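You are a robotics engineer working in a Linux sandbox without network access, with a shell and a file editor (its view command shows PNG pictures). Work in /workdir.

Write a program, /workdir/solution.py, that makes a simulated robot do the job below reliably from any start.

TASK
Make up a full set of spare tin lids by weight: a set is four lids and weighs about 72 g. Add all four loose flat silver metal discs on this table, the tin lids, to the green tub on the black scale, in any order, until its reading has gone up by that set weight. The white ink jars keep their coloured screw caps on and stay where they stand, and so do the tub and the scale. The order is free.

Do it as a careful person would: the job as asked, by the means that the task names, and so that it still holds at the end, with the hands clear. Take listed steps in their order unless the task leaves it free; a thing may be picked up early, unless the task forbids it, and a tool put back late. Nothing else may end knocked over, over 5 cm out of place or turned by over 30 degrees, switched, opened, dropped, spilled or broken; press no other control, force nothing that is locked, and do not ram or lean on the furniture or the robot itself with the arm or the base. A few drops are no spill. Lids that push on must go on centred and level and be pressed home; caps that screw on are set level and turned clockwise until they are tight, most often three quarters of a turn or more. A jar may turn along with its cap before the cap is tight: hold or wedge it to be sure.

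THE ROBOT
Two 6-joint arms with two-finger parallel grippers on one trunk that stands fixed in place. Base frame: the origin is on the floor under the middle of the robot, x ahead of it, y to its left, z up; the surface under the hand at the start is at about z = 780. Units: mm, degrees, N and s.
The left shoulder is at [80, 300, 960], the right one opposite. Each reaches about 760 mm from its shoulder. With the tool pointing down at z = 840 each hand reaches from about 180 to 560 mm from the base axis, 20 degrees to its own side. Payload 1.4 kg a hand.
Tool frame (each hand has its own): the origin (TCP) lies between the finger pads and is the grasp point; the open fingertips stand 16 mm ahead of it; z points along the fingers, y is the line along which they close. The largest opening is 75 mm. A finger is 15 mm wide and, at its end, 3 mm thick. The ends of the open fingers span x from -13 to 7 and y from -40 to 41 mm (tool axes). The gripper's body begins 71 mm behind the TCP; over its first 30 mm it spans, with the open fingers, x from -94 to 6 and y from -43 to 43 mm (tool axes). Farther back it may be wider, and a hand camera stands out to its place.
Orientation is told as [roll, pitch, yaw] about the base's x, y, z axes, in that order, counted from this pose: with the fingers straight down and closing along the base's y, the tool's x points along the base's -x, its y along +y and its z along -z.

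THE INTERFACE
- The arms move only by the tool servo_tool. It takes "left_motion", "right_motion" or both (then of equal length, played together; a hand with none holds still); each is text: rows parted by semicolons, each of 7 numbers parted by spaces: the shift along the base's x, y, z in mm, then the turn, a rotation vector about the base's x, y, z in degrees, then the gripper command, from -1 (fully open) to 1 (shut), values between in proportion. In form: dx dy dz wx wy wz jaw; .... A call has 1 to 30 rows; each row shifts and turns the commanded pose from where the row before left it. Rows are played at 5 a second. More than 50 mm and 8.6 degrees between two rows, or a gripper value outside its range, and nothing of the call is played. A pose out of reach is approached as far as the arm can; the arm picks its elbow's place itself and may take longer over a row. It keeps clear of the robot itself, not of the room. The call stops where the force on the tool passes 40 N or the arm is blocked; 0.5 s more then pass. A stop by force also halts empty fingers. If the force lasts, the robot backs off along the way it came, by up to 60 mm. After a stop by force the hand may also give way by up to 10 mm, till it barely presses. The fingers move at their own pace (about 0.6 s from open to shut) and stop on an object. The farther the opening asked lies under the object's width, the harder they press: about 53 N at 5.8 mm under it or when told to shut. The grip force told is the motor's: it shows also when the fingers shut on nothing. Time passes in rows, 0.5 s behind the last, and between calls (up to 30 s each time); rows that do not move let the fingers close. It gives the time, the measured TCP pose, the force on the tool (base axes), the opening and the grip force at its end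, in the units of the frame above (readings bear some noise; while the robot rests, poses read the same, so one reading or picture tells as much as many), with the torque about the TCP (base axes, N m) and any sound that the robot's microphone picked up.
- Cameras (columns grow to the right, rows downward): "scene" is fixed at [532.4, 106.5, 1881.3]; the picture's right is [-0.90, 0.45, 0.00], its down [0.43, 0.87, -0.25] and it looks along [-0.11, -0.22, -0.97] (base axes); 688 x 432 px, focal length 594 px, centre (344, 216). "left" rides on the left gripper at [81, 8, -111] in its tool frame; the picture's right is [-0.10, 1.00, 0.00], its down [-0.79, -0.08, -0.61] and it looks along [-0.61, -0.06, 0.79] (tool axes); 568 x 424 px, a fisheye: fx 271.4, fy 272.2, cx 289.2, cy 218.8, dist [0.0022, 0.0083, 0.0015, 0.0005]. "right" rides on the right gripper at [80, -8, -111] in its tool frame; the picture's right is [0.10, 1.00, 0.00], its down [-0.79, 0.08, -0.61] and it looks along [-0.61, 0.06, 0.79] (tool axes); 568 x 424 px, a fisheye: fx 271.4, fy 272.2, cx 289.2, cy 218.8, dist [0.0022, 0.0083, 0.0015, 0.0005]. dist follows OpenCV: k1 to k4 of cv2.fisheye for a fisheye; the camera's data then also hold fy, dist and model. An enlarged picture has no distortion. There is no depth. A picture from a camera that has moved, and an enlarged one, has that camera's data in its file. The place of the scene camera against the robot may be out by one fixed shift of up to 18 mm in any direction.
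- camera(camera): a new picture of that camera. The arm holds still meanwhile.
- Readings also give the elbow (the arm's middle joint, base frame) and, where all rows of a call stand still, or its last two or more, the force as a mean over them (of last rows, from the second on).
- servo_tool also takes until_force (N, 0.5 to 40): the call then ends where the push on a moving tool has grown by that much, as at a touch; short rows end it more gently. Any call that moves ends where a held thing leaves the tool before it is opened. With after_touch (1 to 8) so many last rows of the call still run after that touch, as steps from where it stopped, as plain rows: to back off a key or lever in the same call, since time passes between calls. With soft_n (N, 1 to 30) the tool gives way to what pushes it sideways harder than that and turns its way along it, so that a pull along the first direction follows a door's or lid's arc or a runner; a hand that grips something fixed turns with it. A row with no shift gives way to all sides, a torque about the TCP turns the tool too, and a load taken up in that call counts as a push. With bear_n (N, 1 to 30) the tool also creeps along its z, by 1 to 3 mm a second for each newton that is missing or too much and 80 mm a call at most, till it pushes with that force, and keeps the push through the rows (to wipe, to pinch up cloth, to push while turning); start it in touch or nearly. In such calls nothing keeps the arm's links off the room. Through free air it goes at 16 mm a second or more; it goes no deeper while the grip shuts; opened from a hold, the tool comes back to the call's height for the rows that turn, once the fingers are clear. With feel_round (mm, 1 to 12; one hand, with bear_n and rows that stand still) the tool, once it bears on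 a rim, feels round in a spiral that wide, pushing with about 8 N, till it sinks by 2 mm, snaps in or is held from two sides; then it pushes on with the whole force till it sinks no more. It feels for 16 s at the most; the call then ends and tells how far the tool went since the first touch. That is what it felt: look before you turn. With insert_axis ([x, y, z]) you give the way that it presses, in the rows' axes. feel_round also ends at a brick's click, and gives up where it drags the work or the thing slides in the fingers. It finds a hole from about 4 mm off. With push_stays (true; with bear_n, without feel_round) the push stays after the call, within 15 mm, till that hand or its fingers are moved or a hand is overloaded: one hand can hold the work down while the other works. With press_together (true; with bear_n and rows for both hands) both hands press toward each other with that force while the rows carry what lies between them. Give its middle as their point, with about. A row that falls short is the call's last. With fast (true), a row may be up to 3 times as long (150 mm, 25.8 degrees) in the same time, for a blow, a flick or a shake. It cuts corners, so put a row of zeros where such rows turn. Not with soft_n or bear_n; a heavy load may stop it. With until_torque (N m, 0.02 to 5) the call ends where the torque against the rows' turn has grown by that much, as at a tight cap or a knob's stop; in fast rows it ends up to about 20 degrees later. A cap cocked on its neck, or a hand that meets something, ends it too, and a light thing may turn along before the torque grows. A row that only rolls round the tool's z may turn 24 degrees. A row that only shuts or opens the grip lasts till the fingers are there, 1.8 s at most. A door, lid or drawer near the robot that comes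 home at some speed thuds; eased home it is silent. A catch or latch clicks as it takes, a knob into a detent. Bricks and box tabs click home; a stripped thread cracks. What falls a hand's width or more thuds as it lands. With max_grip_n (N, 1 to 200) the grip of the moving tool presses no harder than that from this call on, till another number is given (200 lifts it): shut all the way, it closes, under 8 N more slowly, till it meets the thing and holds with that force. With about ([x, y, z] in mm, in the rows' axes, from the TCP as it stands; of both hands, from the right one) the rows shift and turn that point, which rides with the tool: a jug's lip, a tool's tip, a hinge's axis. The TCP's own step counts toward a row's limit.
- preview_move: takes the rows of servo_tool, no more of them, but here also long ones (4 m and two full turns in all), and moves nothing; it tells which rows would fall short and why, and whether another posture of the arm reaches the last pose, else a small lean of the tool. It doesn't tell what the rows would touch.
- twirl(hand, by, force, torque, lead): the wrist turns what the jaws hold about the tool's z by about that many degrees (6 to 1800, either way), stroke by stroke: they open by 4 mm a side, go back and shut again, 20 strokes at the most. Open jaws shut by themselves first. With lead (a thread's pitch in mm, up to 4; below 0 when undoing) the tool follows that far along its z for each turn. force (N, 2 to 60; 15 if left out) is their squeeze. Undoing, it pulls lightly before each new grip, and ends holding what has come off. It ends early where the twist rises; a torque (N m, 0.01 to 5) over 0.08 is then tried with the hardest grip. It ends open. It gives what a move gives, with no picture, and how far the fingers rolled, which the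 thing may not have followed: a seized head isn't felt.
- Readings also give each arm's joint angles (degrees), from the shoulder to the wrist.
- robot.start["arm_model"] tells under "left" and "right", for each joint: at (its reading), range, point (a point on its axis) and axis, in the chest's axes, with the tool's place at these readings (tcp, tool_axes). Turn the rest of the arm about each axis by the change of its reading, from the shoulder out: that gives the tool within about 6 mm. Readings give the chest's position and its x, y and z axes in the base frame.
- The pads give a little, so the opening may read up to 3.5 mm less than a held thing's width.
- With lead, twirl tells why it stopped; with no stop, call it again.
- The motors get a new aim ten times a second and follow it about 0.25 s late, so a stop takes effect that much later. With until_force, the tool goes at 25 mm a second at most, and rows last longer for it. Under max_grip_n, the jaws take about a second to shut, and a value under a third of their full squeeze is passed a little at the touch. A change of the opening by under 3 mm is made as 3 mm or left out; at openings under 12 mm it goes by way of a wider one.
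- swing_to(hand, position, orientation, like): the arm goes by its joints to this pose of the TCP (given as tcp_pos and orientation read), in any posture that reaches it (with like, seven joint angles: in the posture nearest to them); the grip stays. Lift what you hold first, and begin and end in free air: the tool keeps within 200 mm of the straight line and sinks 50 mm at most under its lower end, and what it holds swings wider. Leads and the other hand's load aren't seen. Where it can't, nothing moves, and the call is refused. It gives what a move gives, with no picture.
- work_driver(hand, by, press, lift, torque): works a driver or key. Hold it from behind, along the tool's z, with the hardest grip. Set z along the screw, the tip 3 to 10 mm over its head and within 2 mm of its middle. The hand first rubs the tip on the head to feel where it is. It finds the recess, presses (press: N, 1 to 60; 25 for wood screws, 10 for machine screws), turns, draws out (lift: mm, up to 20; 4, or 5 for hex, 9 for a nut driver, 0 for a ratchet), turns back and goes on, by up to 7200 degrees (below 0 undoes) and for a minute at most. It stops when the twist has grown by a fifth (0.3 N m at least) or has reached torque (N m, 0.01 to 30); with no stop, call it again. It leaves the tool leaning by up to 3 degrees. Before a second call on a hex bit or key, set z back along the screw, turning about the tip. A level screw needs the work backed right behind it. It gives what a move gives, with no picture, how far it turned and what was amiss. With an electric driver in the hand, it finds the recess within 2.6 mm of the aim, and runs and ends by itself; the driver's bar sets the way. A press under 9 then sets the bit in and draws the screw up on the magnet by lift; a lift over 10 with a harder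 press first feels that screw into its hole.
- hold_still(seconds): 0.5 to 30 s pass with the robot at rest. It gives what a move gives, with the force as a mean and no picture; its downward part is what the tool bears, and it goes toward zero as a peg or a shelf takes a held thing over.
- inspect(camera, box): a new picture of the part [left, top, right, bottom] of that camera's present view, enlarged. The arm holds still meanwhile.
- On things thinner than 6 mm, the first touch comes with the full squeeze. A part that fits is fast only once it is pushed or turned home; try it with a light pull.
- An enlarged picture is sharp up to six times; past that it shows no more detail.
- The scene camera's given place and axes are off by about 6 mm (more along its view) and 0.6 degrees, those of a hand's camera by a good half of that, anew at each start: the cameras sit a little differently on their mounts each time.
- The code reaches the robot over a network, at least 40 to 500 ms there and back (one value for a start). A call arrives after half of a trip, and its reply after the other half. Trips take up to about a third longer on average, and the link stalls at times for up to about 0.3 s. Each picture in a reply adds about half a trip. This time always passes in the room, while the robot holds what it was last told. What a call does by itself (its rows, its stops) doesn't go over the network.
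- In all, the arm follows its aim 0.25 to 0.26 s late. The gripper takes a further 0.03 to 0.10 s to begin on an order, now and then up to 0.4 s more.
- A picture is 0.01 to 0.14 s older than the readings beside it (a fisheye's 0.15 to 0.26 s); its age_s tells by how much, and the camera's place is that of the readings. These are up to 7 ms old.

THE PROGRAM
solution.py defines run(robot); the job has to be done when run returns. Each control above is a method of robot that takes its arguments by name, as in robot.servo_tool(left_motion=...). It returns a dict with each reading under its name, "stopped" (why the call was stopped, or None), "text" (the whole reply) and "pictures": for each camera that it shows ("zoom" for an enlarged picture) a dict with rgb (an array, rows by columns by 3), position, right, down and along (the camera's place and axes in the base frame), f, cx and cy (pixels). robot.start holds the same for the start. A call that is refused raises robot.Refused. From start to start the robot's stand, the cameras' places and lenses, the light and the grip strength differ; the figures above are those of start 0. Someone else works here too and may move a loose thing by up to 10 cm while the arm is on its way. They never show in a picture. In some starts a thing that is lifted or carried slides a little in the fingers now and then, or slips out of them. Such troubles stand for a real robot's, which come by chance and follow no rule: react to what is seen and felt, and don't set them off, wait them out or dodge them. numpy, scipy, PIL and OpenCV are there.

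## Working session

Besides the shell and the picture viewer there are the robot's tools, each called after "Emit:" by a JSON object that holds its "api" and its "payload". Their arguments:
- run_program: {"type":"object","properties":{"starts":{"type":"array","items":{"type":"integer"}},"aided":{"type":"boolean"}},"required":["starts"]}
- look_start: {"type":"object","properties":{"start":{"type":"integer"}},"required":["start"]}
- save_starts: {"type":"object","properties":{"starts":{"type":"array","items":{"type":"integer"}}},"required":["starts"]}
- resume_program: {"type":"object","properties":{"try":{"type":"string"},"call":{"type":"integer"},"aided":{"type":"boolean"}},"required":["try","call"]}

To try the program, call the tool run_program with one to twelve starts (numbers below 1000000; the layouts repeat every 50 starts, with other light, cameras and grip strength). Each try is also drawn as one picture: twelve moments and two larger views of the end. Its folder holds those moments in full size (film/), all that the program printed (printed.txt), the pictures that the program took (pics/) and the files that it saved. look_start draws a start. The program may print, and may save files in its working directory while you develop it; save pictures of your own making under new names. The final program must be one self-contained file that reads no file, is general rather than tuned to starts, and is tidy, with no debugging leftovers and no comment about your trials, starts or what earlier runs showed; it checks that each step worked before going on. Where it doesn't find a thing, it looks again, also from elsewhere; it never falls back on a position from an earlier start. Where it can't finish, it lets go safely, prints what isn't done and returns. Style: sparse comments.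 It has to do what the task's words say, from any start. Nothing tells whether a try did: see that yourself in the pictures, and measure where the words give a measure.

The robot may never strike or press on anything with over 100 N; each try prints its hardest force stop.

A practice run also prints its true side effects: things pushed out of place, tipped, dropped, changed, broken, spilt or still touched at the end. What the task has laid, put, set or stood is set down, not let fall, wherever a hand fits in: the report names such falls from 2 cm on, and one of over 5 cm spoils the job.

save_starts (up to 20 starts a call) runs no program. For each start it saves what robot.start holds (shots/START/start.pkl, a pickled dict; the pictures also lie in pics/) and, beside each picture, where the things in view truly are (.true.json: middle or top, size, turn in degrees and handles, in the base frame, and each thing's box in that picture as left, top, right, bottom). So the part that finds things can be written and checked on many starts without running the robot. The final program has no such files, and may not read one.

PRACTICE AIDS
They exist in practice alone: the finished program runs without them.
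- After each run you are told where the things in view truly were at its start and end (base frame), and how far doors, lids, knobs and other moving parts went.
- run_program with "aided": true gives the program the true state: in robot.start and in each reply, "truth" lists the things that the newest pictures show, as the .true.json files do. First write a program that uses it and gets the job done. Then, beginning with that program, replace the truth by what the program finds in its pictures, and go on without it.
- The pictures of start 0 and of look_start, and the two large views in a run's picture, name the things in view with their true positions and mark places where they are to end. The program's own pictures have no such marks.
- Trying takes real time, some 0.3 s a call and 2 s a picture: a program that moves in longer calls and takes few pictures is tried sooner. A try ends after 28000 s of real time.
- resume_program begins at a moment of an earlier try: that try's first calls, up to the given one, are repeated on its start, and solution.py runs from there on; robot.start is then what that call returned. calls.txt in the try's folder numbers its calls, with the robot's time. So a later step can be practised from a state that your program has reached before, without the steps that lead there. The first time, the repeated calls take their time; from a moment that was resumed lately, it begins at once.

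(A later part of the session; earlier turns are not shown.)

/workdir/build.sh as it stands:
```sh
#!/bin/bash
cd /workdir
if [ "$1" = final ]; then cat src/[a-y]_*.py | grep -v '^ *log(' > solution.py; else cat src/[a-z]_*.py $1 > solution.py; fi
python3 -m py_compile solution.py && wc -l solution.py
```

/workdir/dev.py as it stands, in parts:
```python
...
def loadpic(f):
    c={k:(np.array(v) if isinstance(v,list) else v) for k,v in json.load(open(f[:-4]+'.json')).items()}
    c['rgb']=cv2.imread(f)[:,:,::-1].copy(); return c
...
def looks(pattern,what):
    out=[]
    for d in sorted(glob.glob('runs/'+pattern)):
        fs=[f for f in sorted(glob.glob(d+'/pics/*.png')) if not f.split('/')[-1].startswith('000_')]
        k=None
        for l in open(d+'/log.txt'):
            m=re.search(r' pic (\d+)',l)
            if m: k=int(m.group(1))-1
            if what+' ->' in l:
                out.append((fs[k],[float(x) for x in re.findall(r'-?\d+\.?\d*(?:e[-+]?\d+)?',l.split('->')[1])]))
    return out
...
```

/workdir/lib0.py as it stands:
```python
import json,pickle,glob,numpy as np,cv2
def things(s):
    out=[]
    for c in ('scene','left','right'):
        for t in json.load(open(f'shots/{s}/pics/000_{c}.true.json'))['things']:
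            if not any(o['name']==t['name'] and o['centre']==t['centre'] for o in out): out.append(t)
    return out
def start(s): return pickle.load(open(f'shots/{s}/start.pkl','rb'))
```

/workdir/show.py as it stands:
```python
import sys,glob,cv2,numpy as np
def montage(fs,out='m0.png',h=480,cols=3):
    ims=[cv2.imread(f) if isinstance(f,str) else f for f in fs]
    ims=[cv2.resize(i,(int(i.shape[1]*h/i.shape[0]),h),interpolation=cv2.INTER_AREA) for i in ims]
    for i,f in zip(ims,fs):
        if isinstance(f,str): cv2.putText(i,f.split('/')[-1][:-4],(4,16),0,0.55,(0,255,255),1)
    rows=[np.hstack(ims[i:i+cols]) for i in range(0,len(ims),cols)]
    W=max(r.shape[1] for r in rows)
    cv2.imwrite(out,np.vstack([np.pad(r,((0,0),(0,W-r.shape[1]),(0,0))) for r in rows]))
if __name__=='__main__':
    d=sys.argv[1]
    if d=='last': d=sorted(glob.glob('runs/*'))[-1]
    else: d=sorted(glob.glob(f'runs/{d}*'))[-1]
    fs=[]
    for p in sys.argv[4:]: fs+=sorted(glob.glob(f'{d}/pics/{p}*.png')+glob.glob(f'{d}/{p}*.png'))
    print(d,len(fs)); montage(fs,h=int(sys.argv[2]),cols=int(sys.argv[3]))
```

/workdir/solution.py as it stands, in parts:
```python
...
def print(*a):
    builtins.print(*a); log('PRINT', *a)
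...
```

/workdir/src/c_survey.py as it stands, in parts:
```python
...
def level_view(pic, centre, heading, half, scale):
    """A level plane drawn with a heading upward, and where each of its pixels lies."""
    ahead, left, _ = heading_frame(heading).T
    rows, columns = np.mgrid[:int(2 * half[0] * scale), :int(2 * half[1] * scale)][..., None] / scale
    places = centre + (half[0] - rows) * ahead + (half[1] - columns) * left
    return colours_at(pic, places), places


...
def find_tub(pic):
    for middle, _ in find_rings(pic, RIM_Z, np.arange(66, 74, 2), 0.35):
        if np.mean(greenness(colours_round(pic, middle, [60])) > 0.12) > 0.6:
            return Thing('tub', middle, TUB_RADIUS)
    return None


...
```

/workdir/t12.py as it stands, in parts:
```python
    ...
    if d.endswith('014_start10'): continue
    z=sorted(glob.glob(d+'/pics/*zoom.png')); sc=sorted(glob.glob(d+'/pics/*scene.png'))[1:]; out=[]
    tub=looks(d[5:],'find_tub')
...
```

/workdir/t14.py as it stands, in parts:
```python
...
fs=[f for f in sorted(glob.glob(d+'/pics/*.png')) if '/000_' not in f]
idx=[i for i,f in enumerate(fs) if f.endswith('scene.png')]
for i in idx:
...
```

```bash
cd /workdir && python3 summ.py 030 | cut -c1-130; grep -hE ">> pick|>> put|PRINT" runs/030*/log.txt | cut -c1-110
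```

```text
030_start45 shift tub 0 jar 0 hand reads 0 lid 0.55 tub 0.62 fing [0.75, 0.94, 0.89] foot 2 8 2 3 ['Setback: the fingers missed th
030_start46 shift tub 1 jar 0 hand reads 0 lid 0.48 tub 0.75 fing [0.8, 0.92, 0.89] foot 4 6 0 5 ['Setback: the fingers missed the
>> pick (right, Thing(lid, [432. 144. 897.], 50), Grip(50.03, 22, 90))
PRINT Setback: the fingers missed the lid.
>> pick (right, Thing(lid, [ 434. -254.  897.], 50), Grip(-18.01, 22, -90))
>> put (right, Thing(tub, [560. -54. 908.], 69), 106.50)
PRINT Setback: forced.
>> put (right, Thing(tub, [560. -54. 908.], 69), 106.50)
PRINT Setback: forced.
>> put (right, Thing(tub, [560. -54. 908.], 69), 106.50)
>> pick (right, Thing(lid, [ 584. -254.  897.], 50), Grip(30.01, 22, 90))
>> put (right, Thing(tub, [560. -56. 908.], 69), 95.50)
>> pick (right, Thing(lid, [432. 144. 897.], 50), Grip(50.03, 22, -90))
>> put (right, Thing(tub, [560. -56. 908.], 69), 84.50)
>> pick (left, Thing(lid, [580.  94. 897.], 50), Grip(-46.62, 22, -90))
>> put (left, Thing(tub, [558. -54. 908.], 69), 73.50)
PRINT Done: 4 of 4 lids are in the tub, and the reading has gone up by 72 g.
>> pick (right, Thing(lid, [434. 152. 897.], 50), Grip(50.41, 22, 90))
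PRINT Setback: the fingers missed the lid.
>> pick (right, Thing(lid, [ 436. -244.  897.], 50), Grip(-16.48, 22, -90))
>> put (right, Thing(tub, [562. -44. 908.], 69), 106.50)
PRINT Setback: forced.
>> put (right, Thing(tub, [562. -44. 908.], 69), 106.50)
PRINT Setback: forced.
>> put (right, Thing(tub, [562. -44. 908.], 69), 106.50)
>> pick (right, Thing(lid, [ 586. -244.  897.], 50), Grip(26.11, 22, 90))
>> put (right, Thing(tub, [560. -46. 908.], 69), 95.50)
>> pick (right, Thing(lid, [434. 152. 897.], 50), Grip(50.41, 22, -90))
>> put (right, Thing(tub, [560. -46. 908.], 69), 84.50)
>> pick (left, Thing(lid, [584. 104. 897.], 50), Grip(-45.48, 22, -90))
>> put (left, Thing(tub, [562. -44. 908.], 69), 73.50)
PRINT Done: 4 of 4 lids are in the tub, and the reading has gone up by 72 g.
```

```bash
cd /workdir && ./build.sh final && grep -nE "log\(|open\(|truth|DEV" solution.py; python3 - <<'EOF'
import lib0,collections
g=collections.defaultdict(list)
for s in range(50):
    t=[t for t in lib0.things(s) if t['name']=='green tub'][0]; g[tuple(t['centre'][:2])].append(s)
for k,v in g.items(): print(k,v)
EOF
cp solution.py final_v1.py
```

```text
969 solution.py
(618.0, -100.0) [0, 5, 10, 15, 20, 25]
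(568.0, -100.0) [1, 6, 11, 16, 21, 26]
(568.0, 0.0) [2, 7, 12, 17, 22, 27]
(618.0, -50.0) [3, 8, 13, 18, 23, 28, 30, 32, 34]
(568.0, -50.0) [4, 9, 14, 19, 24, 29, 31, 33, 36, 37, 38, 39, 40, 42, 43, 44, 45, 46, 47, 48, 49]
(518.0, -100.0) [35, 41]
```

Emit:
{"api": "run_program", "payload": {"starts": [60100,71201,82302,93403,104547,215635,326705,437811,548917,659032,770191,881248]}}

```text
start 60100: the program ran to its end; ended at 274 s after 149 calls; force stops 0; side effects: none; picture: runs/031_start60100/film.png
truly, at the start (base frame, mm): tin lid middle [490.0, 100.0, 892.0], turned -90.0 degrees; green tub middle [618.0, -100.0, 853.0], turned -90.0 degrees; tin lid middle [490.0, -300.0, 892.0], turned -90.0 degrees; tin lid middle [640.0, 50.0, 892.0], turned -90.0 degrees; tin lid middle [640.0, -300.0, 892.0], turned -90.0 degrees; lid middle [490.0, -300.0, 878.0], turned -90.0 degrees; blue ink jar middle [490.0, -300.0, 831.0], turned -90.0 degrees; ink scale tare button middle [514.0, -155.0, 799.0], slid to -0.0 (shut 0.0, open 2.0); lid middle [490.0, 100.0, 878.0], turned -90.0 degrees; red ink jar middle [490.0, 100.0, 831.0], turned -90.0 degrees; lid middle [640.0, -300.0, 878.0], turned -90.0 degrees; green ink jar middle [640.0, -300.0, 831.0], turned -90.0 degrees; red ink pot middle [665.0, 285.0, 828.0], turned -10.0 degrees; ink scale middle [600.0, -100.0, 789.0], turned -90.0 degrees; black rag middle [684.0, 400.0, 789.0], its own corners [[615.0, 348.0, 780.0], [750.0, 342.0, 780.0], [756.0, 466.0, 780.0], [602.0, 464.0, 784.0]], 74% lying open; lid middle [640.0, 50.0, 878.0], turned -90.0 degrees
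truly, at the end (base frame, mm): green tub middle [619.0, -100.0, 853.0], turned -90.0 degrees; tin lid middle [610.0, -98.0, 840.0], turned -75.0 degrees; tin lid middle [622.0, -102.0, 829.0], turned -110.0 degrees; lid middle [490.0, -300.0, 878.0], turned -90.0 degrees; blue ink jar middle [490.0, -300.0, 831.0], turned -90.0 degrees
truly, parts that move: ink scale tare button slides from 0 (shut) to 2 (open) mm: -0 at the start, -0 to -0 on the way, -0 at the end
Done: 4 of 4 lids are in the tub, and the reading has gone up by 72 g.

start 71201: the program ran to its end; ended at 215 s after 142 calls; force stops 0; side effects: none; picture: runs/031_start71201/film.png
truly, at the start (base frame, mm): tin lid middle [440.0, 100.0, 892.0], turned -90.0 degrees; green tub middle [568.0, -100.0, 853.0], turned -90.0 degrees; tin lid middle [440.0, -300.0, 892.0], turned -90.0 degrees; tin lid middle [590.0, 50.0, 892.0], turned -90.0 degrees; tin lid middle [590.0, -300.0, 892.0], turned -90.0 degrees; lid middle [440.0, -300.0, 878.0], turned -90.0 degrees; blue ink jar middle [440.0, -300.0, 831.0], turned -90.0 degrees; lid middle [440.0, 100.0, 878.0], turned -90.0 degrees; red ink jar middle [440.0, 100.0, 831.0], turned -90.0 degrees; ink scale tare button middle [464.0, -155.0, 799.0], slid to -0.0 (shut 0.0, open 2.0); red ink pot middle [615.0, 285.0, 828.0], turned -10.0 degrees; black rag middle [634.0, 400.0, 789.0], its own corners [[565.0, 348.0, 780.0], [700.0, 342.0, 780.0], [706.0, 466.0, 780.0], [552.0, 464.0, 784.0]], 74% lying open; lid middle [590.0, -300.0, 878.0], turned -90.0 degrees; green ink jar middle [590.0, -300.0, 831.0], turned -90.0 degrees; lid middle [590.0, 50.0, 878.0], turned -90.0 degrees; yellow ink jar middle [590.0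, 50.0, 831.0], turned -90.0 degrees
truly, at the end (base frame, mm): tin lid middle [566.0, -96.0, 807.0], turned -130.0 degrees; green tub middle [568.0, -100.0, 853.0], turned -90.0 degrees; tin lid middle [572.0, -97.0, 818.0], turned -36.0 degrees; tin lid middle [570.0, -103.0, 840.0], turned -78.0 degrees; tin lid middle [574.0, -103.0, 829.0], turned -101.0 degrees; lid middle [440.0, -300.0, 878.0], turned -90.0 degrees; blue ink jar middle [440.0, -300.0, 831.0], turned -90.0 degrees; lid middle [590.0, -300.0, 878.0], turned -90.0 degrees
truly, parts that move: ink scale tare button slides from 0 (shut) to 2 (open) mm: -0 at the start, -0 to -0 on the way, -0 at the end
Done: 4 of 4 lids are in the tub, and the reading has gone up by 72 g.

start 82302: the program ran to its end; ended at 215 s after 126 calls; force stops 0; side effects: none; picture: runs/031_start82302/film.png
truly, at the start (base frame, mm): tin lid middle [440.0, 200.0, 892.0], turned -90.0 degrees; green tub middle [568.0, 0.0, 853.0], turned -90.0 degrees; tin lid middle [440.0, -200.0, 892.0], turned -90.0 degrees; tin lid middle [590.0, 150.0, 892.0], turned -90.0 degrees; tin lid middle [590.0, -200.0, 892.0], turned -90.0 degrees; lid middle [440.0, -200.0, 878.0], turned -90.0 degrees; lid middle [440.0, 200.0, 878.0], turned -90.0 degrees; blue ink jar middle [440.0, -200.0, 831.0], turned -90.0 degrees; red ink jar middle [440.0, 200.0, 831.0], turned -90.0 degrees; lid middle [590.0, -200.0, 878.0], turned -90.0 degrees; green ink jar middle [590.0, -200.0, 831.0], turned -90.0 degrees; red ink pot middle [615.0, 385.0, 828.0], turned -10.0 degrees; lid middle [590.0, 150.0, 878.0], turned -90.0 degrees; yellow ink jar middle [590.0, 150.0, 831.0], turned -90.0 degrees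; ink scale tare button middle [464.0, -55.0, 799.0], slid to -0.0 (shut 0.0, open 2.0); black rag middle [634.0, 500.0, 789.0], its own corners [[565.0, 448.0, 780.0], [700.0, 442.0, 780.0], [706.0, 566.0, 780.0], [552.0, 564.0, 784.0]], 74% lying open
truly, at the end (base frame, mm): green tub middle [569.0, 0.0, 853.0], turned -90.0 degrees; tin lid middle [569.0, 1.0, 840.0], turned -68.0 degrees; tin lid middle [571.0, 8.0, 829.0], turned -95.0 degrees; lid middle [440.0, -200.0, 878.0], turned -90.0 degrees; lid middle [440.0, 200.0, 878.0], turned -90.0 degrees
truly, parts that move: ink scale tare button slides from 0 (shut) to 2 (open) mm: -0 at the start, -0 to -0 on the way, -0 at the end
Done: 4 of 4 lids are in the tub, and the reading has gone up by 72 g.

start 93403: the program ran to its end; ended at 200 s after 129 calls; force stops 0; side effects: none; picture: runs/031_start93403/film.png
truly, at the start (base frame, mm): tin lid middle [490.0, 150.0, 892.0], turned -90.0 degrees; green tub middle [618.0, -50.0, 853.0], turned -90.0 degrees; tin lid middle [490.0, -250.0, 892.0], turned -90.0 degrees; tin lid middle [640.0, 100.0, 892.0], turned -90.0 degrees; tin lid middle [640.0, -250.0, 892.0], turned -90.0 degrees; lid middle [490.0, -250.0, 878.0], turned -90.0 degrees; blue ink jar middle [490.0, -250.0, 831.0], turned -90.0 degrees; lid middle [490.0, 150.0, 878.0], turned -90.0 degrees; red ink jar middle [490.0, 150.0, 831.0], turned -90.0 degrees; ink scale tare button middle [514.0, -105.0, 799.0], slid to -0.0 (shut 0.0, open 2.0); lid middle [640.0, -250.0, 878.0], turned -90.0 degrees; green ink jar middle [640.0, -250.0, 831.0], turned -90.0 degrees; red ink pot middle [665.0, 335.0, 828.0], turned -10.0 degrees; lid middle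 [640.0, 100.0, 878.0], turned -90.0 degrees; yellow ink jar middle [640.0, 100.0, 831.0], turned -90.0 degrees; ink scale middle [600.0, -50.0, 789.0], turned -90.0 degrees
truly, at the end (base frame, mm): tin lid middle [622.0, -48.0, 818.0], turned -121.0 degrees; green tub middle [619.0, -49.0, 853.0], turned -90.0 degrees; tin lid middle [621.0, -49.0, 840.0], turned -130.0 degrees; tin lid middle [614.0, -43.0, 829.0], turned -106.0 degrees; lid middle [490.0, -250.0, 878.0], turned -90.0 degrees
truly, parts that move: ink scale tare button slides from 0 (shut) to 2 (open) mm: -0 at the start, -0 to -0 on the way, -0 at the end
Done: 4 of 4 lids are in the tub, and the reading has gone up by 72 g.

start 104547: the program ran to its end; ended at 234 s after 129 calls; force stops 0; side effects: none; picture: runs/031_start104547/film.png
truly, at the start (base frame, mm): tin lid middle [440.0, 150.0, 892.0], turned -90.0 degrees; green tub middle [568.0, -50.0, 853.0], turned -90.0 degrees; tin lid middle [440.0, -250.0, 892.0], turned -90.0 degrees; tin lid middle [590.0, 100.0, 892.0], turned -90.0 degrees; tin lid middle [590.0, -250.0, 892.0], turned -90.0 degrees; lid middle [440.0, -250.0, 878.0], turned -90.0 degrees; lid middle [440.0, 150.0, 878.0], turned -90.0 degrees; blue ink jar middle [440.0, -250.0, 831.0], turned -90.0 degrees; red ink jar middle [440.0, 150.0, 831.0], turned -90.0 degrees; red ink pot middle [615.0, 335.0, 828.0], turned -10.0 degrees; ink scale tare button middle [464.0, -105.0, 799.0], slid to -0.0 (shut 0.0, open 2.0); lid middle [590.0, 100.0, 878.0], turned -90.0 degrees; yellow ink jar middle [590.0, 100.0, 831.0], turned -90.0 degrees; lid middle [590.0, -250.0, 878.0], turned -90.0 degrees; black rag middle [634.0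, 450.0, 789.0], its own corners [[565.0, 398.0, 780.0], [700.0, 392.0, 780.0], [706.0, 516.0, 780.0], [552.0, 514.0, 784.0]], 74% lying open; green ink jar middle [590.0, -250.0, 831.0], turned -90.0 degrees
truly, at the end (base frame, mm): green tub middle [568.0, -50.0, 853.0], turned -90.0 degrees; tin lid middle [570.0, -46.0, 818.0], turned -39.0 degrees; tin lid middle [570.0, -54.0, 840.0], turned -72.0 degrees; tin lid middle [572.0, -52.0, 829.0], turned -105.0 degrees; lid middle [440.0, -250.0, 878.0], turned -90.0 degrees; blue ink jar middle [440.0, -250.0, 831.0], turned -90.0 degrees; black rag middle [634.0, 450.0, 789.0], its own corners [[565.0, 398.0, 780.0], [700.0, 392.0, 780.0], [706.0, 516.0, 780.0], [552.0, 514.0, 784.0]], 74% lying open
truly, parts that move: ink scale tare button slides from 0 (shut) to 2 (open) mm: -0 at the start, -0 to -0 on the way, -0 at the end
Done: 4 of 4 lids are in the tub, and the reading has gone up by 72 g.

start 215635: the program ran to its end; ended at 259 s after 135 calls; force stops 0; side effects: none; picture: runs/031_start215635/film.png
truly, at the start (base frame, mm): tin lid middle [390.0, 100.0, 892.0], turned -90.0 degrees; green tub middle [518.0, -100.0, 853.0], turned -90.0 degrees; tin lid middle [390.0, -300.0, 892.0], turned -90.0 degrees; tin lid middle [540.0, 50.0, 892.0], turned -90.0 degrees; tin lid middle [540.0, -300.0, 892.0], turned -90.0 degrees; lid middle [390.0, -300.0, 878.0], turned -90.0 degrees; blue ink jar middle [390.0, -300.0, 831.0], turned -90.0 degrees; red ink pot middle [565.0, 285.0, 828.0], turned -10.0 degrees; ink scale tare button middle [414.0, -155.0, 799.0], slid to -0.0 (shut 0.0, open 2.0); lid middle [390.0, 100.0, 878.0], turned -90.0 degrees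; red ink jar middle [390.0, 100.0, 831.0], turned -90.0 degrees; lid middle [540.0, -300.0, 878.0], turned -90.0 degrees; black rag middle [584.0, 400.0, 789.0], its own corners [[515.0, 348.0, 780.0], [650.0, 342.0, 780.0], [656.0, 466.0, 780.0], [502.0, 464.0, 784.0]], 74% lying open; green ink jar middle [540.0, -300.0, 831.0], turned -90.0 degrees; green ink pot middle [675.0, 300.0, 828.0], turned -50.0 degrees; ink scale middle [500.0, -100.0, 789.0], turned -90.0 degrees
truly, at the end (base frame, mm): tin lid middle [523.0, -96.0, 807.0], turned -128.0 degrees; green tub middle [518.0, -100.0, 853.0], turned -90.0 degrees; tin lid middle [521.0, -107.0, 829.0], turned -79.0 degrees; tin lid middle [511.0, -100.0, 818.0], turned -61.0 degrees; tin lid middle [524.0, -99.0, 840.0], turned -101.0 degrees; lid middle [390.0, -300.0, 878.0], turned -90.0 degrees; blue ink jar middle [390.0, -300.0, 831.0], turned -90.0 degrees; lid middle [540.0, -300.0, 878.0], turned -90.0 degrees; green ink jar middle [540.0, -300.0, 831.0], turned -90.0 degrees
truly, parts that move: ink scale tare button slides from 0 (shut) to 2 (open) mm: -0 at the start, -0 to -0 on the way, -0 at the end
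Done: 4 of 4 lids are in the tub, and the reading has gone up by 72 g.

start 326705: the program ran to its end; ended at 199 s after 129 calls; force stops 0; side effects: none; picture: runs/031_start326705/film.png
truly, at the start (base frame, mm): tin lid middle [490.0, 100.0, 892.0], turned -90.0 degrees; green tub middle [618.0, -100.0, 853.0], turned -90.0 degrees; tin lid middle [490.0, -300.0, 892.0], turned -90.0 degrees; tin lid middle [640.0, 50.0, 892.0], turned -90.0 degrees; tin lid middle [640.0, -300.0, 892.0], turned -90.0 degrees; lid middle [490.0, -300.0, 878.0], turned -90.0 degrees; blue ink jar middle [490.0, -300.0, 831.0], turned -90.0 degrees; ink scale tare button middle [514.0, -155.0, 799.0], slid to -0.0 (shut 0.0, open 2.0); lid middle [490.0, 100.0, 878.0], turned -90.0 degrees; red ink jar middle [490.0, 100.0, 831.0], turned -90.0 degrees; lid middle [640.0, -300.0, 878.0], turned -90.0 degrees; green ink jar middle [640.0, -300.0, 831.0], turned -90.0 degrees; red ink pot middle [665.0, 285.0, 828.0], turned -10.0 degrees; ink scale middle [600.0, -100.0, 789.0], turned -90.0 degrees; black rag middle [684.0, 400.0, 789.0], its own corners [[615.0, 348.0, 780.0], [750.0, 342.0, 780.0], [756.0, 466.0, 780.0], [602.0, 464.0, 784.0]], 74% lying open; lid middle [640.0, 50.0, 878.0], turned -90.0 degrees
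truly, at the end (base frame, mm): tin lid middle [612.0, -98.0, 818.0], turned -125.0 degrees; green tub middle [618.0, -100.0, 853.0], turned -90.0 degrees; tin lid middle [616.0, -101.0, 840.0], turned -72.0 degrees; tin lid middle [624.0, -96.0, 829.0], turned -106.0 degrees; lid middle [490.0, -300.0, 878.0], turned -90.0 degrees; blue ink jar middle [490.0, -300.0, 831.0], turned -90.0 degrees
truly, parts that move: ink scale tare button slides from 0 (shut) to 2 (open) mm: -0 at the start, -0 to -0 on the way, -0 at the end
Done: 4 of 4 lids are in the tub, and the reading has gone up by 72 g.

start 437811: the program ran to its end; ended at 210 s after 133 calls; force stops 0; side effects: none; picture: runs/031_start437811/film.png
truly, at the start (base frame, mm): tin lid middle [440.0, 100.0, 892.0], turned -90.0 degrees; green tub middle [568.0, -100.0, 853.0], turned -90.0 degrees; tin lid middle [440.0, -300.0, 892.0], turned -90.0 degrees; tin lid middle [590.0, 50.0, 892.0], turned -90.0 degrees; tin lid middle [590.0, -300.0, 892.0], turned -90.0 degrees; lid middle [440.0, -300.0, 878.0], turned -90.0 degrees; blue ink jar middle [440.0, -300.0, 831.0], turned -90.0 degrees; lid middle [440.0, 100.0, 878.0], turned -90.0 degrees; red ink jar middle [440.0, 100.0, 831.0], turned -90.0 degrees; red ink pot middle [615.0, 285.0, 828.0], turned -10.0 degrees; ink scale tare button middle [464.0, -155.0, 799.0], slid to -0.0 (shut 0.0, open 2.0); black rag middle [634.0, 400.0, 789.0], its own corners [[565.0, 348.0, 780.0], [700.0, 342.0, 780.0], [706.0, 466.0, 780.0], [552.0, 464.0, 784.0]], 74% lying open; lid middle [590.0, -300.0, 878.0], turned -90.0 degrees; green ink jar middle [590.0, -300.0, 831.0], turned -90.0 degrees; lid middle [590.0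, 50.0, 878.0], turned -90.0 degrees; yellow ink jar middle [590.0, 50.0, 831.0], turned -90.0 degrees
truly, at the end (base frame, mm): green tub middle [568.0, -100.0, 853.0], turned -90.0 degrees; tin lid middle [571.0, -95.0, 818.0], turned -27.0 degrees; tin lid middle [570.0, -99.0, 829.0], turned -80.0 degrees; tin lid middle [567.0, -91.0, 840.0], turned -105.0 degrees; lid middle [440.0, -300.0, 878.0], turned -90.0 degrees; blue ink jar middle [440.0, -300.0, 831.0], turned -90.0 degrees; lid middle [590.0, -300.0, 878.0], turned -90.0 degrees
truly, parts that move: ink scale tare button slides from 0 (shut) to 2 (open) mm: -0 at the start, -0 to -0 on the way, -0 at the end
Done: 4 of 4 lids are in the tub, and the reading has gone up by 72 g.

start 548917: the program ran to its end; ended at 234 s after 135 calls; force stops 0; side effects: none; picture: runs/031_start548917/film.png
truly, at the start (base frame, mm): tin lid middle [440.0, 200.0, 892.0], turned -90.0 degrees; green tub middle [568.0, 0.0, 853.0], turned -90.0 degrees; tin lid middle [440.0, -200.0, 892.0], turned -90.0 degrees; tin lid middle [590.0, 150.0, 892.0], turned -90.0 degrees; tin lid middle [590.0, -200.0, 892.0], turned -90.0 degrees; lid middle [440.0, 200.0, 878.0], turned -90.0 degrees; lid middle [440.0, -200.0, 878.0], turned -90.0 degrees; red ink jar middle [440.0, 200.0, 831.0], turned -90.0 degrees; blue ink jar middle [440.0, -200.0, 831.0], turned -90.0 degrees; lid middle [590.0, -200.0, 878.0], turned -90.0 degrees; green ink jar middle [590.0, -200.0, 831.0], turned -90.0 degrees; red ink pot middle [615.0, 385.0, 828.0], turned -10.0 degrees; lid middle [590.0, 150.0, 878.0], turned -90.0 degrees; yellow ink jar middle [590.0, 150.0, 831.0], turned -90.0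 degrees; ink scale tare button middle [464.0, -55.0, 799.0], slid to -0.0 (shut 0.0, open 2.0); black rag middle [634.0, 500.0, 789.0], its own corners [[565.0, 448.0, 780.0], [700.0, 442.0, 780.0], [706.0, 566.0, 780.0], [552.0, 564.0, 784.0]], 74% lying open
truly, at the end (base frame, mm): tin lid middle [565.0, 5.0, 807.0], turned -102.0 degrees; green tub middle [567.0, -1.0, 853.0], turned -90.0 degrees; tin lid middle [568.0, 0.0, 818.0], turned -79.0 degrees; tin lid middle [563.0, 1.0, 840.0], turned -68.0 degrees; tin lid middle [571.0, -8.0, 829.0], turned -95.0 degrees; lid middle [440.0, -200.0, 878.0], turned -90.0 degrees; lid middle [440.0, 200.0, 878.0], turned -90.0 degrees; black rag middle [634.0, 500.0, 789.0], its own corners [[565.0, 448.0, 780.0], [700.0, 442.0, 780.0], [706.0, 566.0, 780.0], [552.0, 564.0, 784.0]], 74% lying open
truly, parts that move: ink scale tare button slides from 0 (shut) to 2 (open) mm: -0 at the start, -0 to -0 on the way, -0 at the end
Done: 4 of 4 lids are in the tub, and the reading has gone up by 72 g.

start 659032: the program ran to its end; ended at 209 s after 135 calls; force stops 0; side effects: none; picture: runs/031_start659032/film.png
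truly, at the start (base frame, mm): tin lid middle [490.0, 150.0, 892.0], turned -90.0 degrees; green tub middle [618.0, -50.0, 853.0], turned -90.0 degrees; tin lid middle [490.0, -250.0, 892.0], turned -90.0 degrees; tin lid middle [640.0, 100.0, 892.0], turned -90.0 degrees; tin lid middle [640.0, -250.0, 892.0], turned -90.0 degrees; lid middle [490.0, -250.0, 878.0], turned -90.0 degrees; blue ink jar middle [490.0, -250.0, 831.0], turned -90.0 degrees; lid middle [490.0, 150.0, 878.0], turned -90.0 degrees; red ink jar middle [490.0, 150.0, 831.0], turned -90.0 degrees; ink scale tare button middle [514.0, -105.0, 799.0], slid to -0.0 (shut 0.0, open 2.0); lid middle [640.0, -250.0, 878.0], turned -90.0 degrees; green ink jar middle [640.0, -250.0, 831.0], turned -90.0 degrees; red ink pot middle [665.0, 335.0, 828.0], turned -10.0 degrees; lid middle [640.0, 100.0, 878.0], turned -90.0 degrees; yellow ink jar middle [640.0, 100.0, 831.0], turned -90.0 degrees; black rag middle [684.0, 450.0, 789.0], its own corners [[615.0, 398.0, 780.0], [750.0, 392.0, 780.0], [756.0, 516.0, 780.0], [602.0, 514.0, 784.0]], 74% lying open
truly, at the end (base frame, mm): tin lid middle [613.0, -45.0, 818.0], turned -124.0 degrees; green tub middle [619.0, -49.0, 853.0], turned -90.0 degrees; tin lid middle [620.0, -48.0, 840.0], turned -71.0 degrees; tin lid middle [615.0, -47.0, 829.0], turned -99.0 degrees; lid middle [490.0, -250.0, 878.0], turned -90.0 degrees; blue ink jar middle [490.0, -250.0, 831.0], turned -90.0 degrees
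truly, parts that move: ink scale tare button slides from 0 (shut) to 2 (open) mm: -0 at the start, -0 to -0 on the way, -0 at the end
Done: 4 of 4 lids are in the tub, and the reading has gone up by 72 g.

start 770191: the program ran to its end; ended at 235 s after 142 calls; force stops 0; side effects: none; picture: runs/031_start770191/film.png
truly, at the start (base frame, mm): tin lid middle [390.0, 100.0, 892.0], turned -90.0 degrees; green tub middle [518.0, -100.0, 853.0], turned -90.0 degrees; tin lid middle [390.0, -300.0, 892.0], turned -90.0 degrees; tin lid middle [540.0, 50.0, 892.0], turned -90.0 degrees; tin lid middle [540.0, -300.0, 892.0], turned -90.0 degrees; lid middle [390.0, -300.0, 878.0], turned -90.0 degrees; blue ink jar middle [390.0, -300.0, 831.0], turned -90.0 degrees; red ink pot middle [565.0, 285.0, 828.0], turned -10.0 degrees; ink scale tare button middle [414.0, -155.0, 799.0], slid to -0.0 (shut 0.0, open 2.0); lid middle [390.0, 100.0, 878.0], turned -90.0 degrees; red ink jar middle [390.0, 100.0, 831.0], turned -90.0 degrees; black rag middle [584.0, 400.0, 789.0], its own corners [[515.0, 348.0, 780.0], [650.0, 342.0, 780.0], [656.0, 466.0, 780.0], [502.0, 464.0, 784.0]], 74% lying open; lid middle [540.0, -300.0, 878.0], turned -90.0 degrees; green ink jar middle [540.0, -300.0, 831.0], turned -90.0 degrees; green ink pot middle [675.0, 300.0, 828.0], turned -50.0 degrees; lid middle [540.0, 50.0, 878.0], turned -90.0 degrees
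truly, at the end (base frame, mm): tin lid middle [518.0, -95.0, 807.0], turned -126.0 degrees; green tub middle [518.0, -100.0, 853.0], turned -90.0 degrees; tin lid middle [519.0, -104.0, 829.0], turned -77.0 degrees; tin lid middle [521.0, -107.0, 818.0], turned -78.0 degrees; tin lid middle [518.0, -101.0, 840.0], turned -100.0 degrees; lid middle [390.0, -300.0, 878.0], turned -90.0 degrees; blue ink jar middle [390.0, -300.0, 831.0], turned -90.0 degrees; lid middle [540.0, -300.0, 878.0], turned -90.0 degrees; black rag middle [584.0, 400.0, 789.0], its own corners [[515.0, 348.0, 780.0], [650.0, 342.0, 780.0], [656.0, 466.0, 780.0], [502.0, 464.0, 784.0]], 74% lying open; green ink jar middle [540.0, -300.0, 831.0], turned -90.0 degrees
truly, parts that move: ink scale tare button slides from 0 (shut) to 2 (open) mm: -0 at the start, -0 to -0 on the way, -0 at the end
Done: 4 of 4 lids are in the tub, and the reading has gone up by 72 g.

start 881248: the program ran to its end; ended at 207 s after 135 calls; force stops 0; side effects: none; picture: runs/031_start881248/film.png
truly, at the start (base frame, mm): tin lid middle [440.0, 150.0, 892.0], turned -90.0 degrees; green tub middle [568.0, -50.0, 853.0], turned -90.0 degrees; tin lid middle [440.0, -250.0, 892.0], turned -90.0 degrees; tin lid middle [590.0, 100.0, 892.0], turned -90.0 degrees; tin lid middle [590.0, -250.0, 892.0], turned -90.0 degrees; lid middle [440.0, -250.0, 878.0], turned -90.0 degrees; blue ink jar middle [440.0, -250.0, 831.0], turned -90.0 degrees; lid middle [440.0, 150.0, 878.0], turned -90.0 degrees; red ink jar middle [440.0, 150.0, 831.0], turned -90.0 degrees; red ink pot middle [615.0, 335.0, 828.0], turned -10.0 degrees; ink scale tare button middle [464.0, -105.0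, 799.0], slid to -0.0 (shut 0.0, open 2.0); lid middle [590.0, 100.0, 878.0], turned -90.0 degrees; yellow ink jar middle [590.0, 100.0, 831.0], turned -90.0 degrees; lid middle [590.0, -250.0, 878.0], turned -90.0 degrees; black rag middle [634.0, 450.0, 789.0], its own corners [[565.0, 398.0, 780.0], [700.0, 392.0, 780.0], [706.0, 516.0, 780.0], [552.0, 514.0, 784.0]], 74% lying open; green ink jar middle [590.0, -250.0, 831.0], turned -90.0 degrees
truly, at the end (base frame, mm): green tub middle [568.0, -50.0, 853.0], turned -90.0 degrees; tin lid middle [573.0, -47.0, 840.0], turned -73.0 degrees; tin lid middle [565.0, -55.0, 829.0], turned -101.0 degrees; lid middle [440.0, -250.0, 878.0], turned -90.0 degrees; blue ink jar middle [440.0, -250.0, 831.0], turned -90.0 degrees
truly, parts that move: ink scale tare button slides from 0 (shut) to 2 (open) mm: -0 at the start, -0 to -0 on the way, -0 at the end
Done: 4 of 4 lids are in the tub, and the reading has gone up by 72 g.
```

```bash
cd /workdir && cat > t16.py <<'EOF'
exec(open('dev.py').read())
ims=[]
for d in sorted(glob.glob('runs/'+sys.argv[1]+'*')):
    fs=sorted(glob.glob(d+'/pics/*.png'))
    p=loadpic([f for f in fs if f.endswith('scene.png')][-1]); z=cv2.imread([f for f in fs if f.endswith('zoom.png')][-1])
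    t=find_tub(p); rgb,_=level_view(p,t.top+[-40,0,-20],0,(150,270),0.62)
    a=np.uint8(rgb[...,::-1]).copy(); cv2.putText(a,d.split('start')[1],(3,14),0,0.5,(0,255,255),1)
    ims.append(np.hstack([a,cv2.resize(z,(len(a),len(a)),interpolation=cv2.INTER_AREA)]))
montage(ims,h=186,cols=3)
EOF
python3 t16.py 031
```

```text
(no output)
```

View /workdir/m0.png

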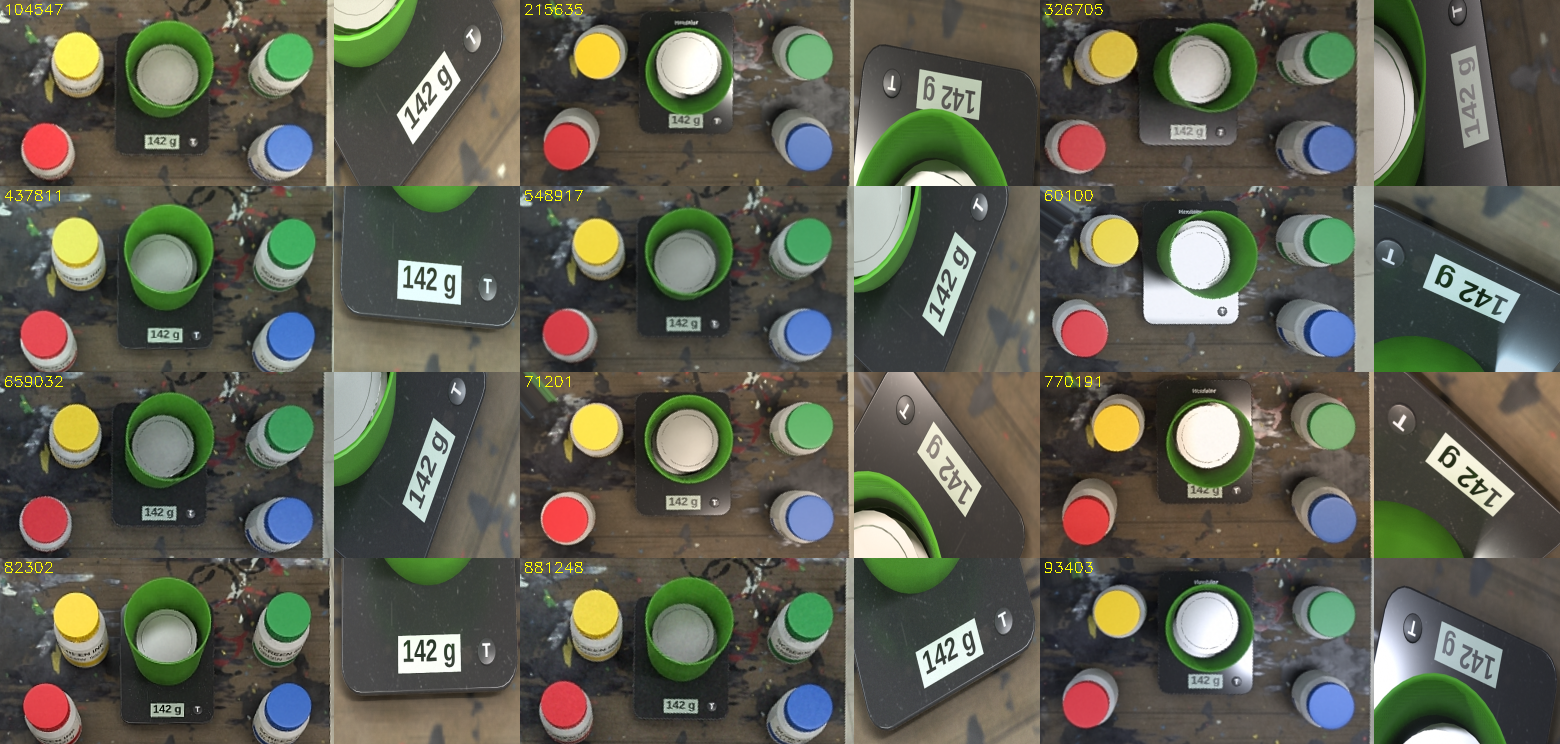

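```bash
cd /workdir && cmp solution.py final_v1.py && sed -n '/^# -.* the job/,$p' solution.py | sed -n 1,75p; grep -n "#" solution.py | grep -v -- "-----"
```

```text
# ---------------------------------------------------------------- the job

def sight(fit, least, name, arm, *guess):
    support, middle, normal = fit(arm.look(), *guess)
    if support < least:
        raise Setback(f'the {name} is not where it was')
    return middle, normal


sight_lid = partial(sight, fit_lid, 0.38, 'lid')
sight_tub = partial(sight, fit_tub, 0.45, 'tub')


def pick(arm, lid, grip):
    tcp, axes = grip.pose(lid.top, UP)
    arm.set_gap(GRIP_GAP)
    arm.travel(tcp - STAND_OFF * axes[:, 2] + LOOK_HEIGHT * UP, axes)
    top, normal = sight_lid(arm, lid.top, UP, 45, 35, 7)
    tcp, axes = grip.pose(top, normal, arm.gap)
    arm.way_back = -35 * axes[:, 2]
    arm.follow([(tcp - (STAND_OFF + 6) * axes[:, 2] + rise * UP, axes) for rise in (50, 6)], 20)
    top, normal = sight_lid(arm, top, normal, 14, 14, 3)
    tcp, axes = grip.pose(top, normal, arm.gap)
    arm.settle(tcp - 18 * axes[:, 2], axes, 2)
    top, normal = sight_lid(arm, top, normal, 6, 6, 3)
    arm.settle(*grip.pose(top, normal, arm.gap), 1.2, 8)
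    arm.work_jaws(0, LIGHT_GRIP)
    if not arm.holding:
        raise Setback('the fingers missed the lid')
    arm.taken_at = arm.tcp, arm.axes
    arm.shift(40 * UP, 8)
    arm.work_jaws(0, FIRM_GRIP)
    arm.shift(60 * UP)
    arm.way_back = np.zeros(3)
    if not arm.holding:
        raise Setback('the lid slipped out')


def put_back(arm):
    tcp, axes = arm.taken_at
    arm.travel(tcp + 100 * UP, axes)
    arm.settle(tcp + 45 * UP, axes, 3)
    arm.work_jaws(0, LIGHT_GRIP)
    arm.way_back = -35 * axes[:, 2]
    arm.follow([(tcp + 3 * UP, axes)], 6)
    arm.work_jaws(GRIP_GAP)


def put(arm, tub, depth):
    merit, slant = plan_slant(arm, tub.top, arm.grip_roll(), depth)
    if merit == -np.inf:
        raise Setback(f'the tub is out of the {arm.side} arm\'s reach')
    tcp, axes = slant.pose(tub.top, UP, depth)
    arm.travel(tcp + (depth + TRAVEL_Z - RIM_Z) * slant.way_out(UP), axes)
    rim, normal = sight_tub(arm, tub.top, UP, 45, 35, 7)
    tcp, axes = slant.pose(rim, normal, depth)
    out = slant.way_out(normal)
    arm.way_back = depth * out
    for height in (depth + 5, 50):
        arm.follow([(tcp + height * out, axes)], 20)
    rim, normal = sight_tub(arm, rim, normal, 10, 10, 3)
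    tcp, axes = slant.pose(rim, normal, depth)
    for height in (30, 15, 4, 3):
        if (arm.tcp - tcp) @ normal > height + 2:
            arm.follow([(tcp + height * out, axes)], 6)
    if not arm.holding:
        raise Setback('the lid slipped out')
    arm.work_jaws(RELEASE_GAP)
    arm.shift(-25 * slant.slope(normal), 5)


class Job:
    def __init__(self, robot):
        self.robot = robot
        self.arms = [Arm(robot, 'right'), Arm(robot, 'left')]
36:FINGERTIP = np.array([1.0, 0.0, 16.0])  # in tool axes
37:HELD_MIDDLE = np.array([1.0, 0.0, 56.0])  # of a pinched lid, in tool axes
39:# The digits 0 to 9 as pen strokes on a grid, each point given as column and row.
```

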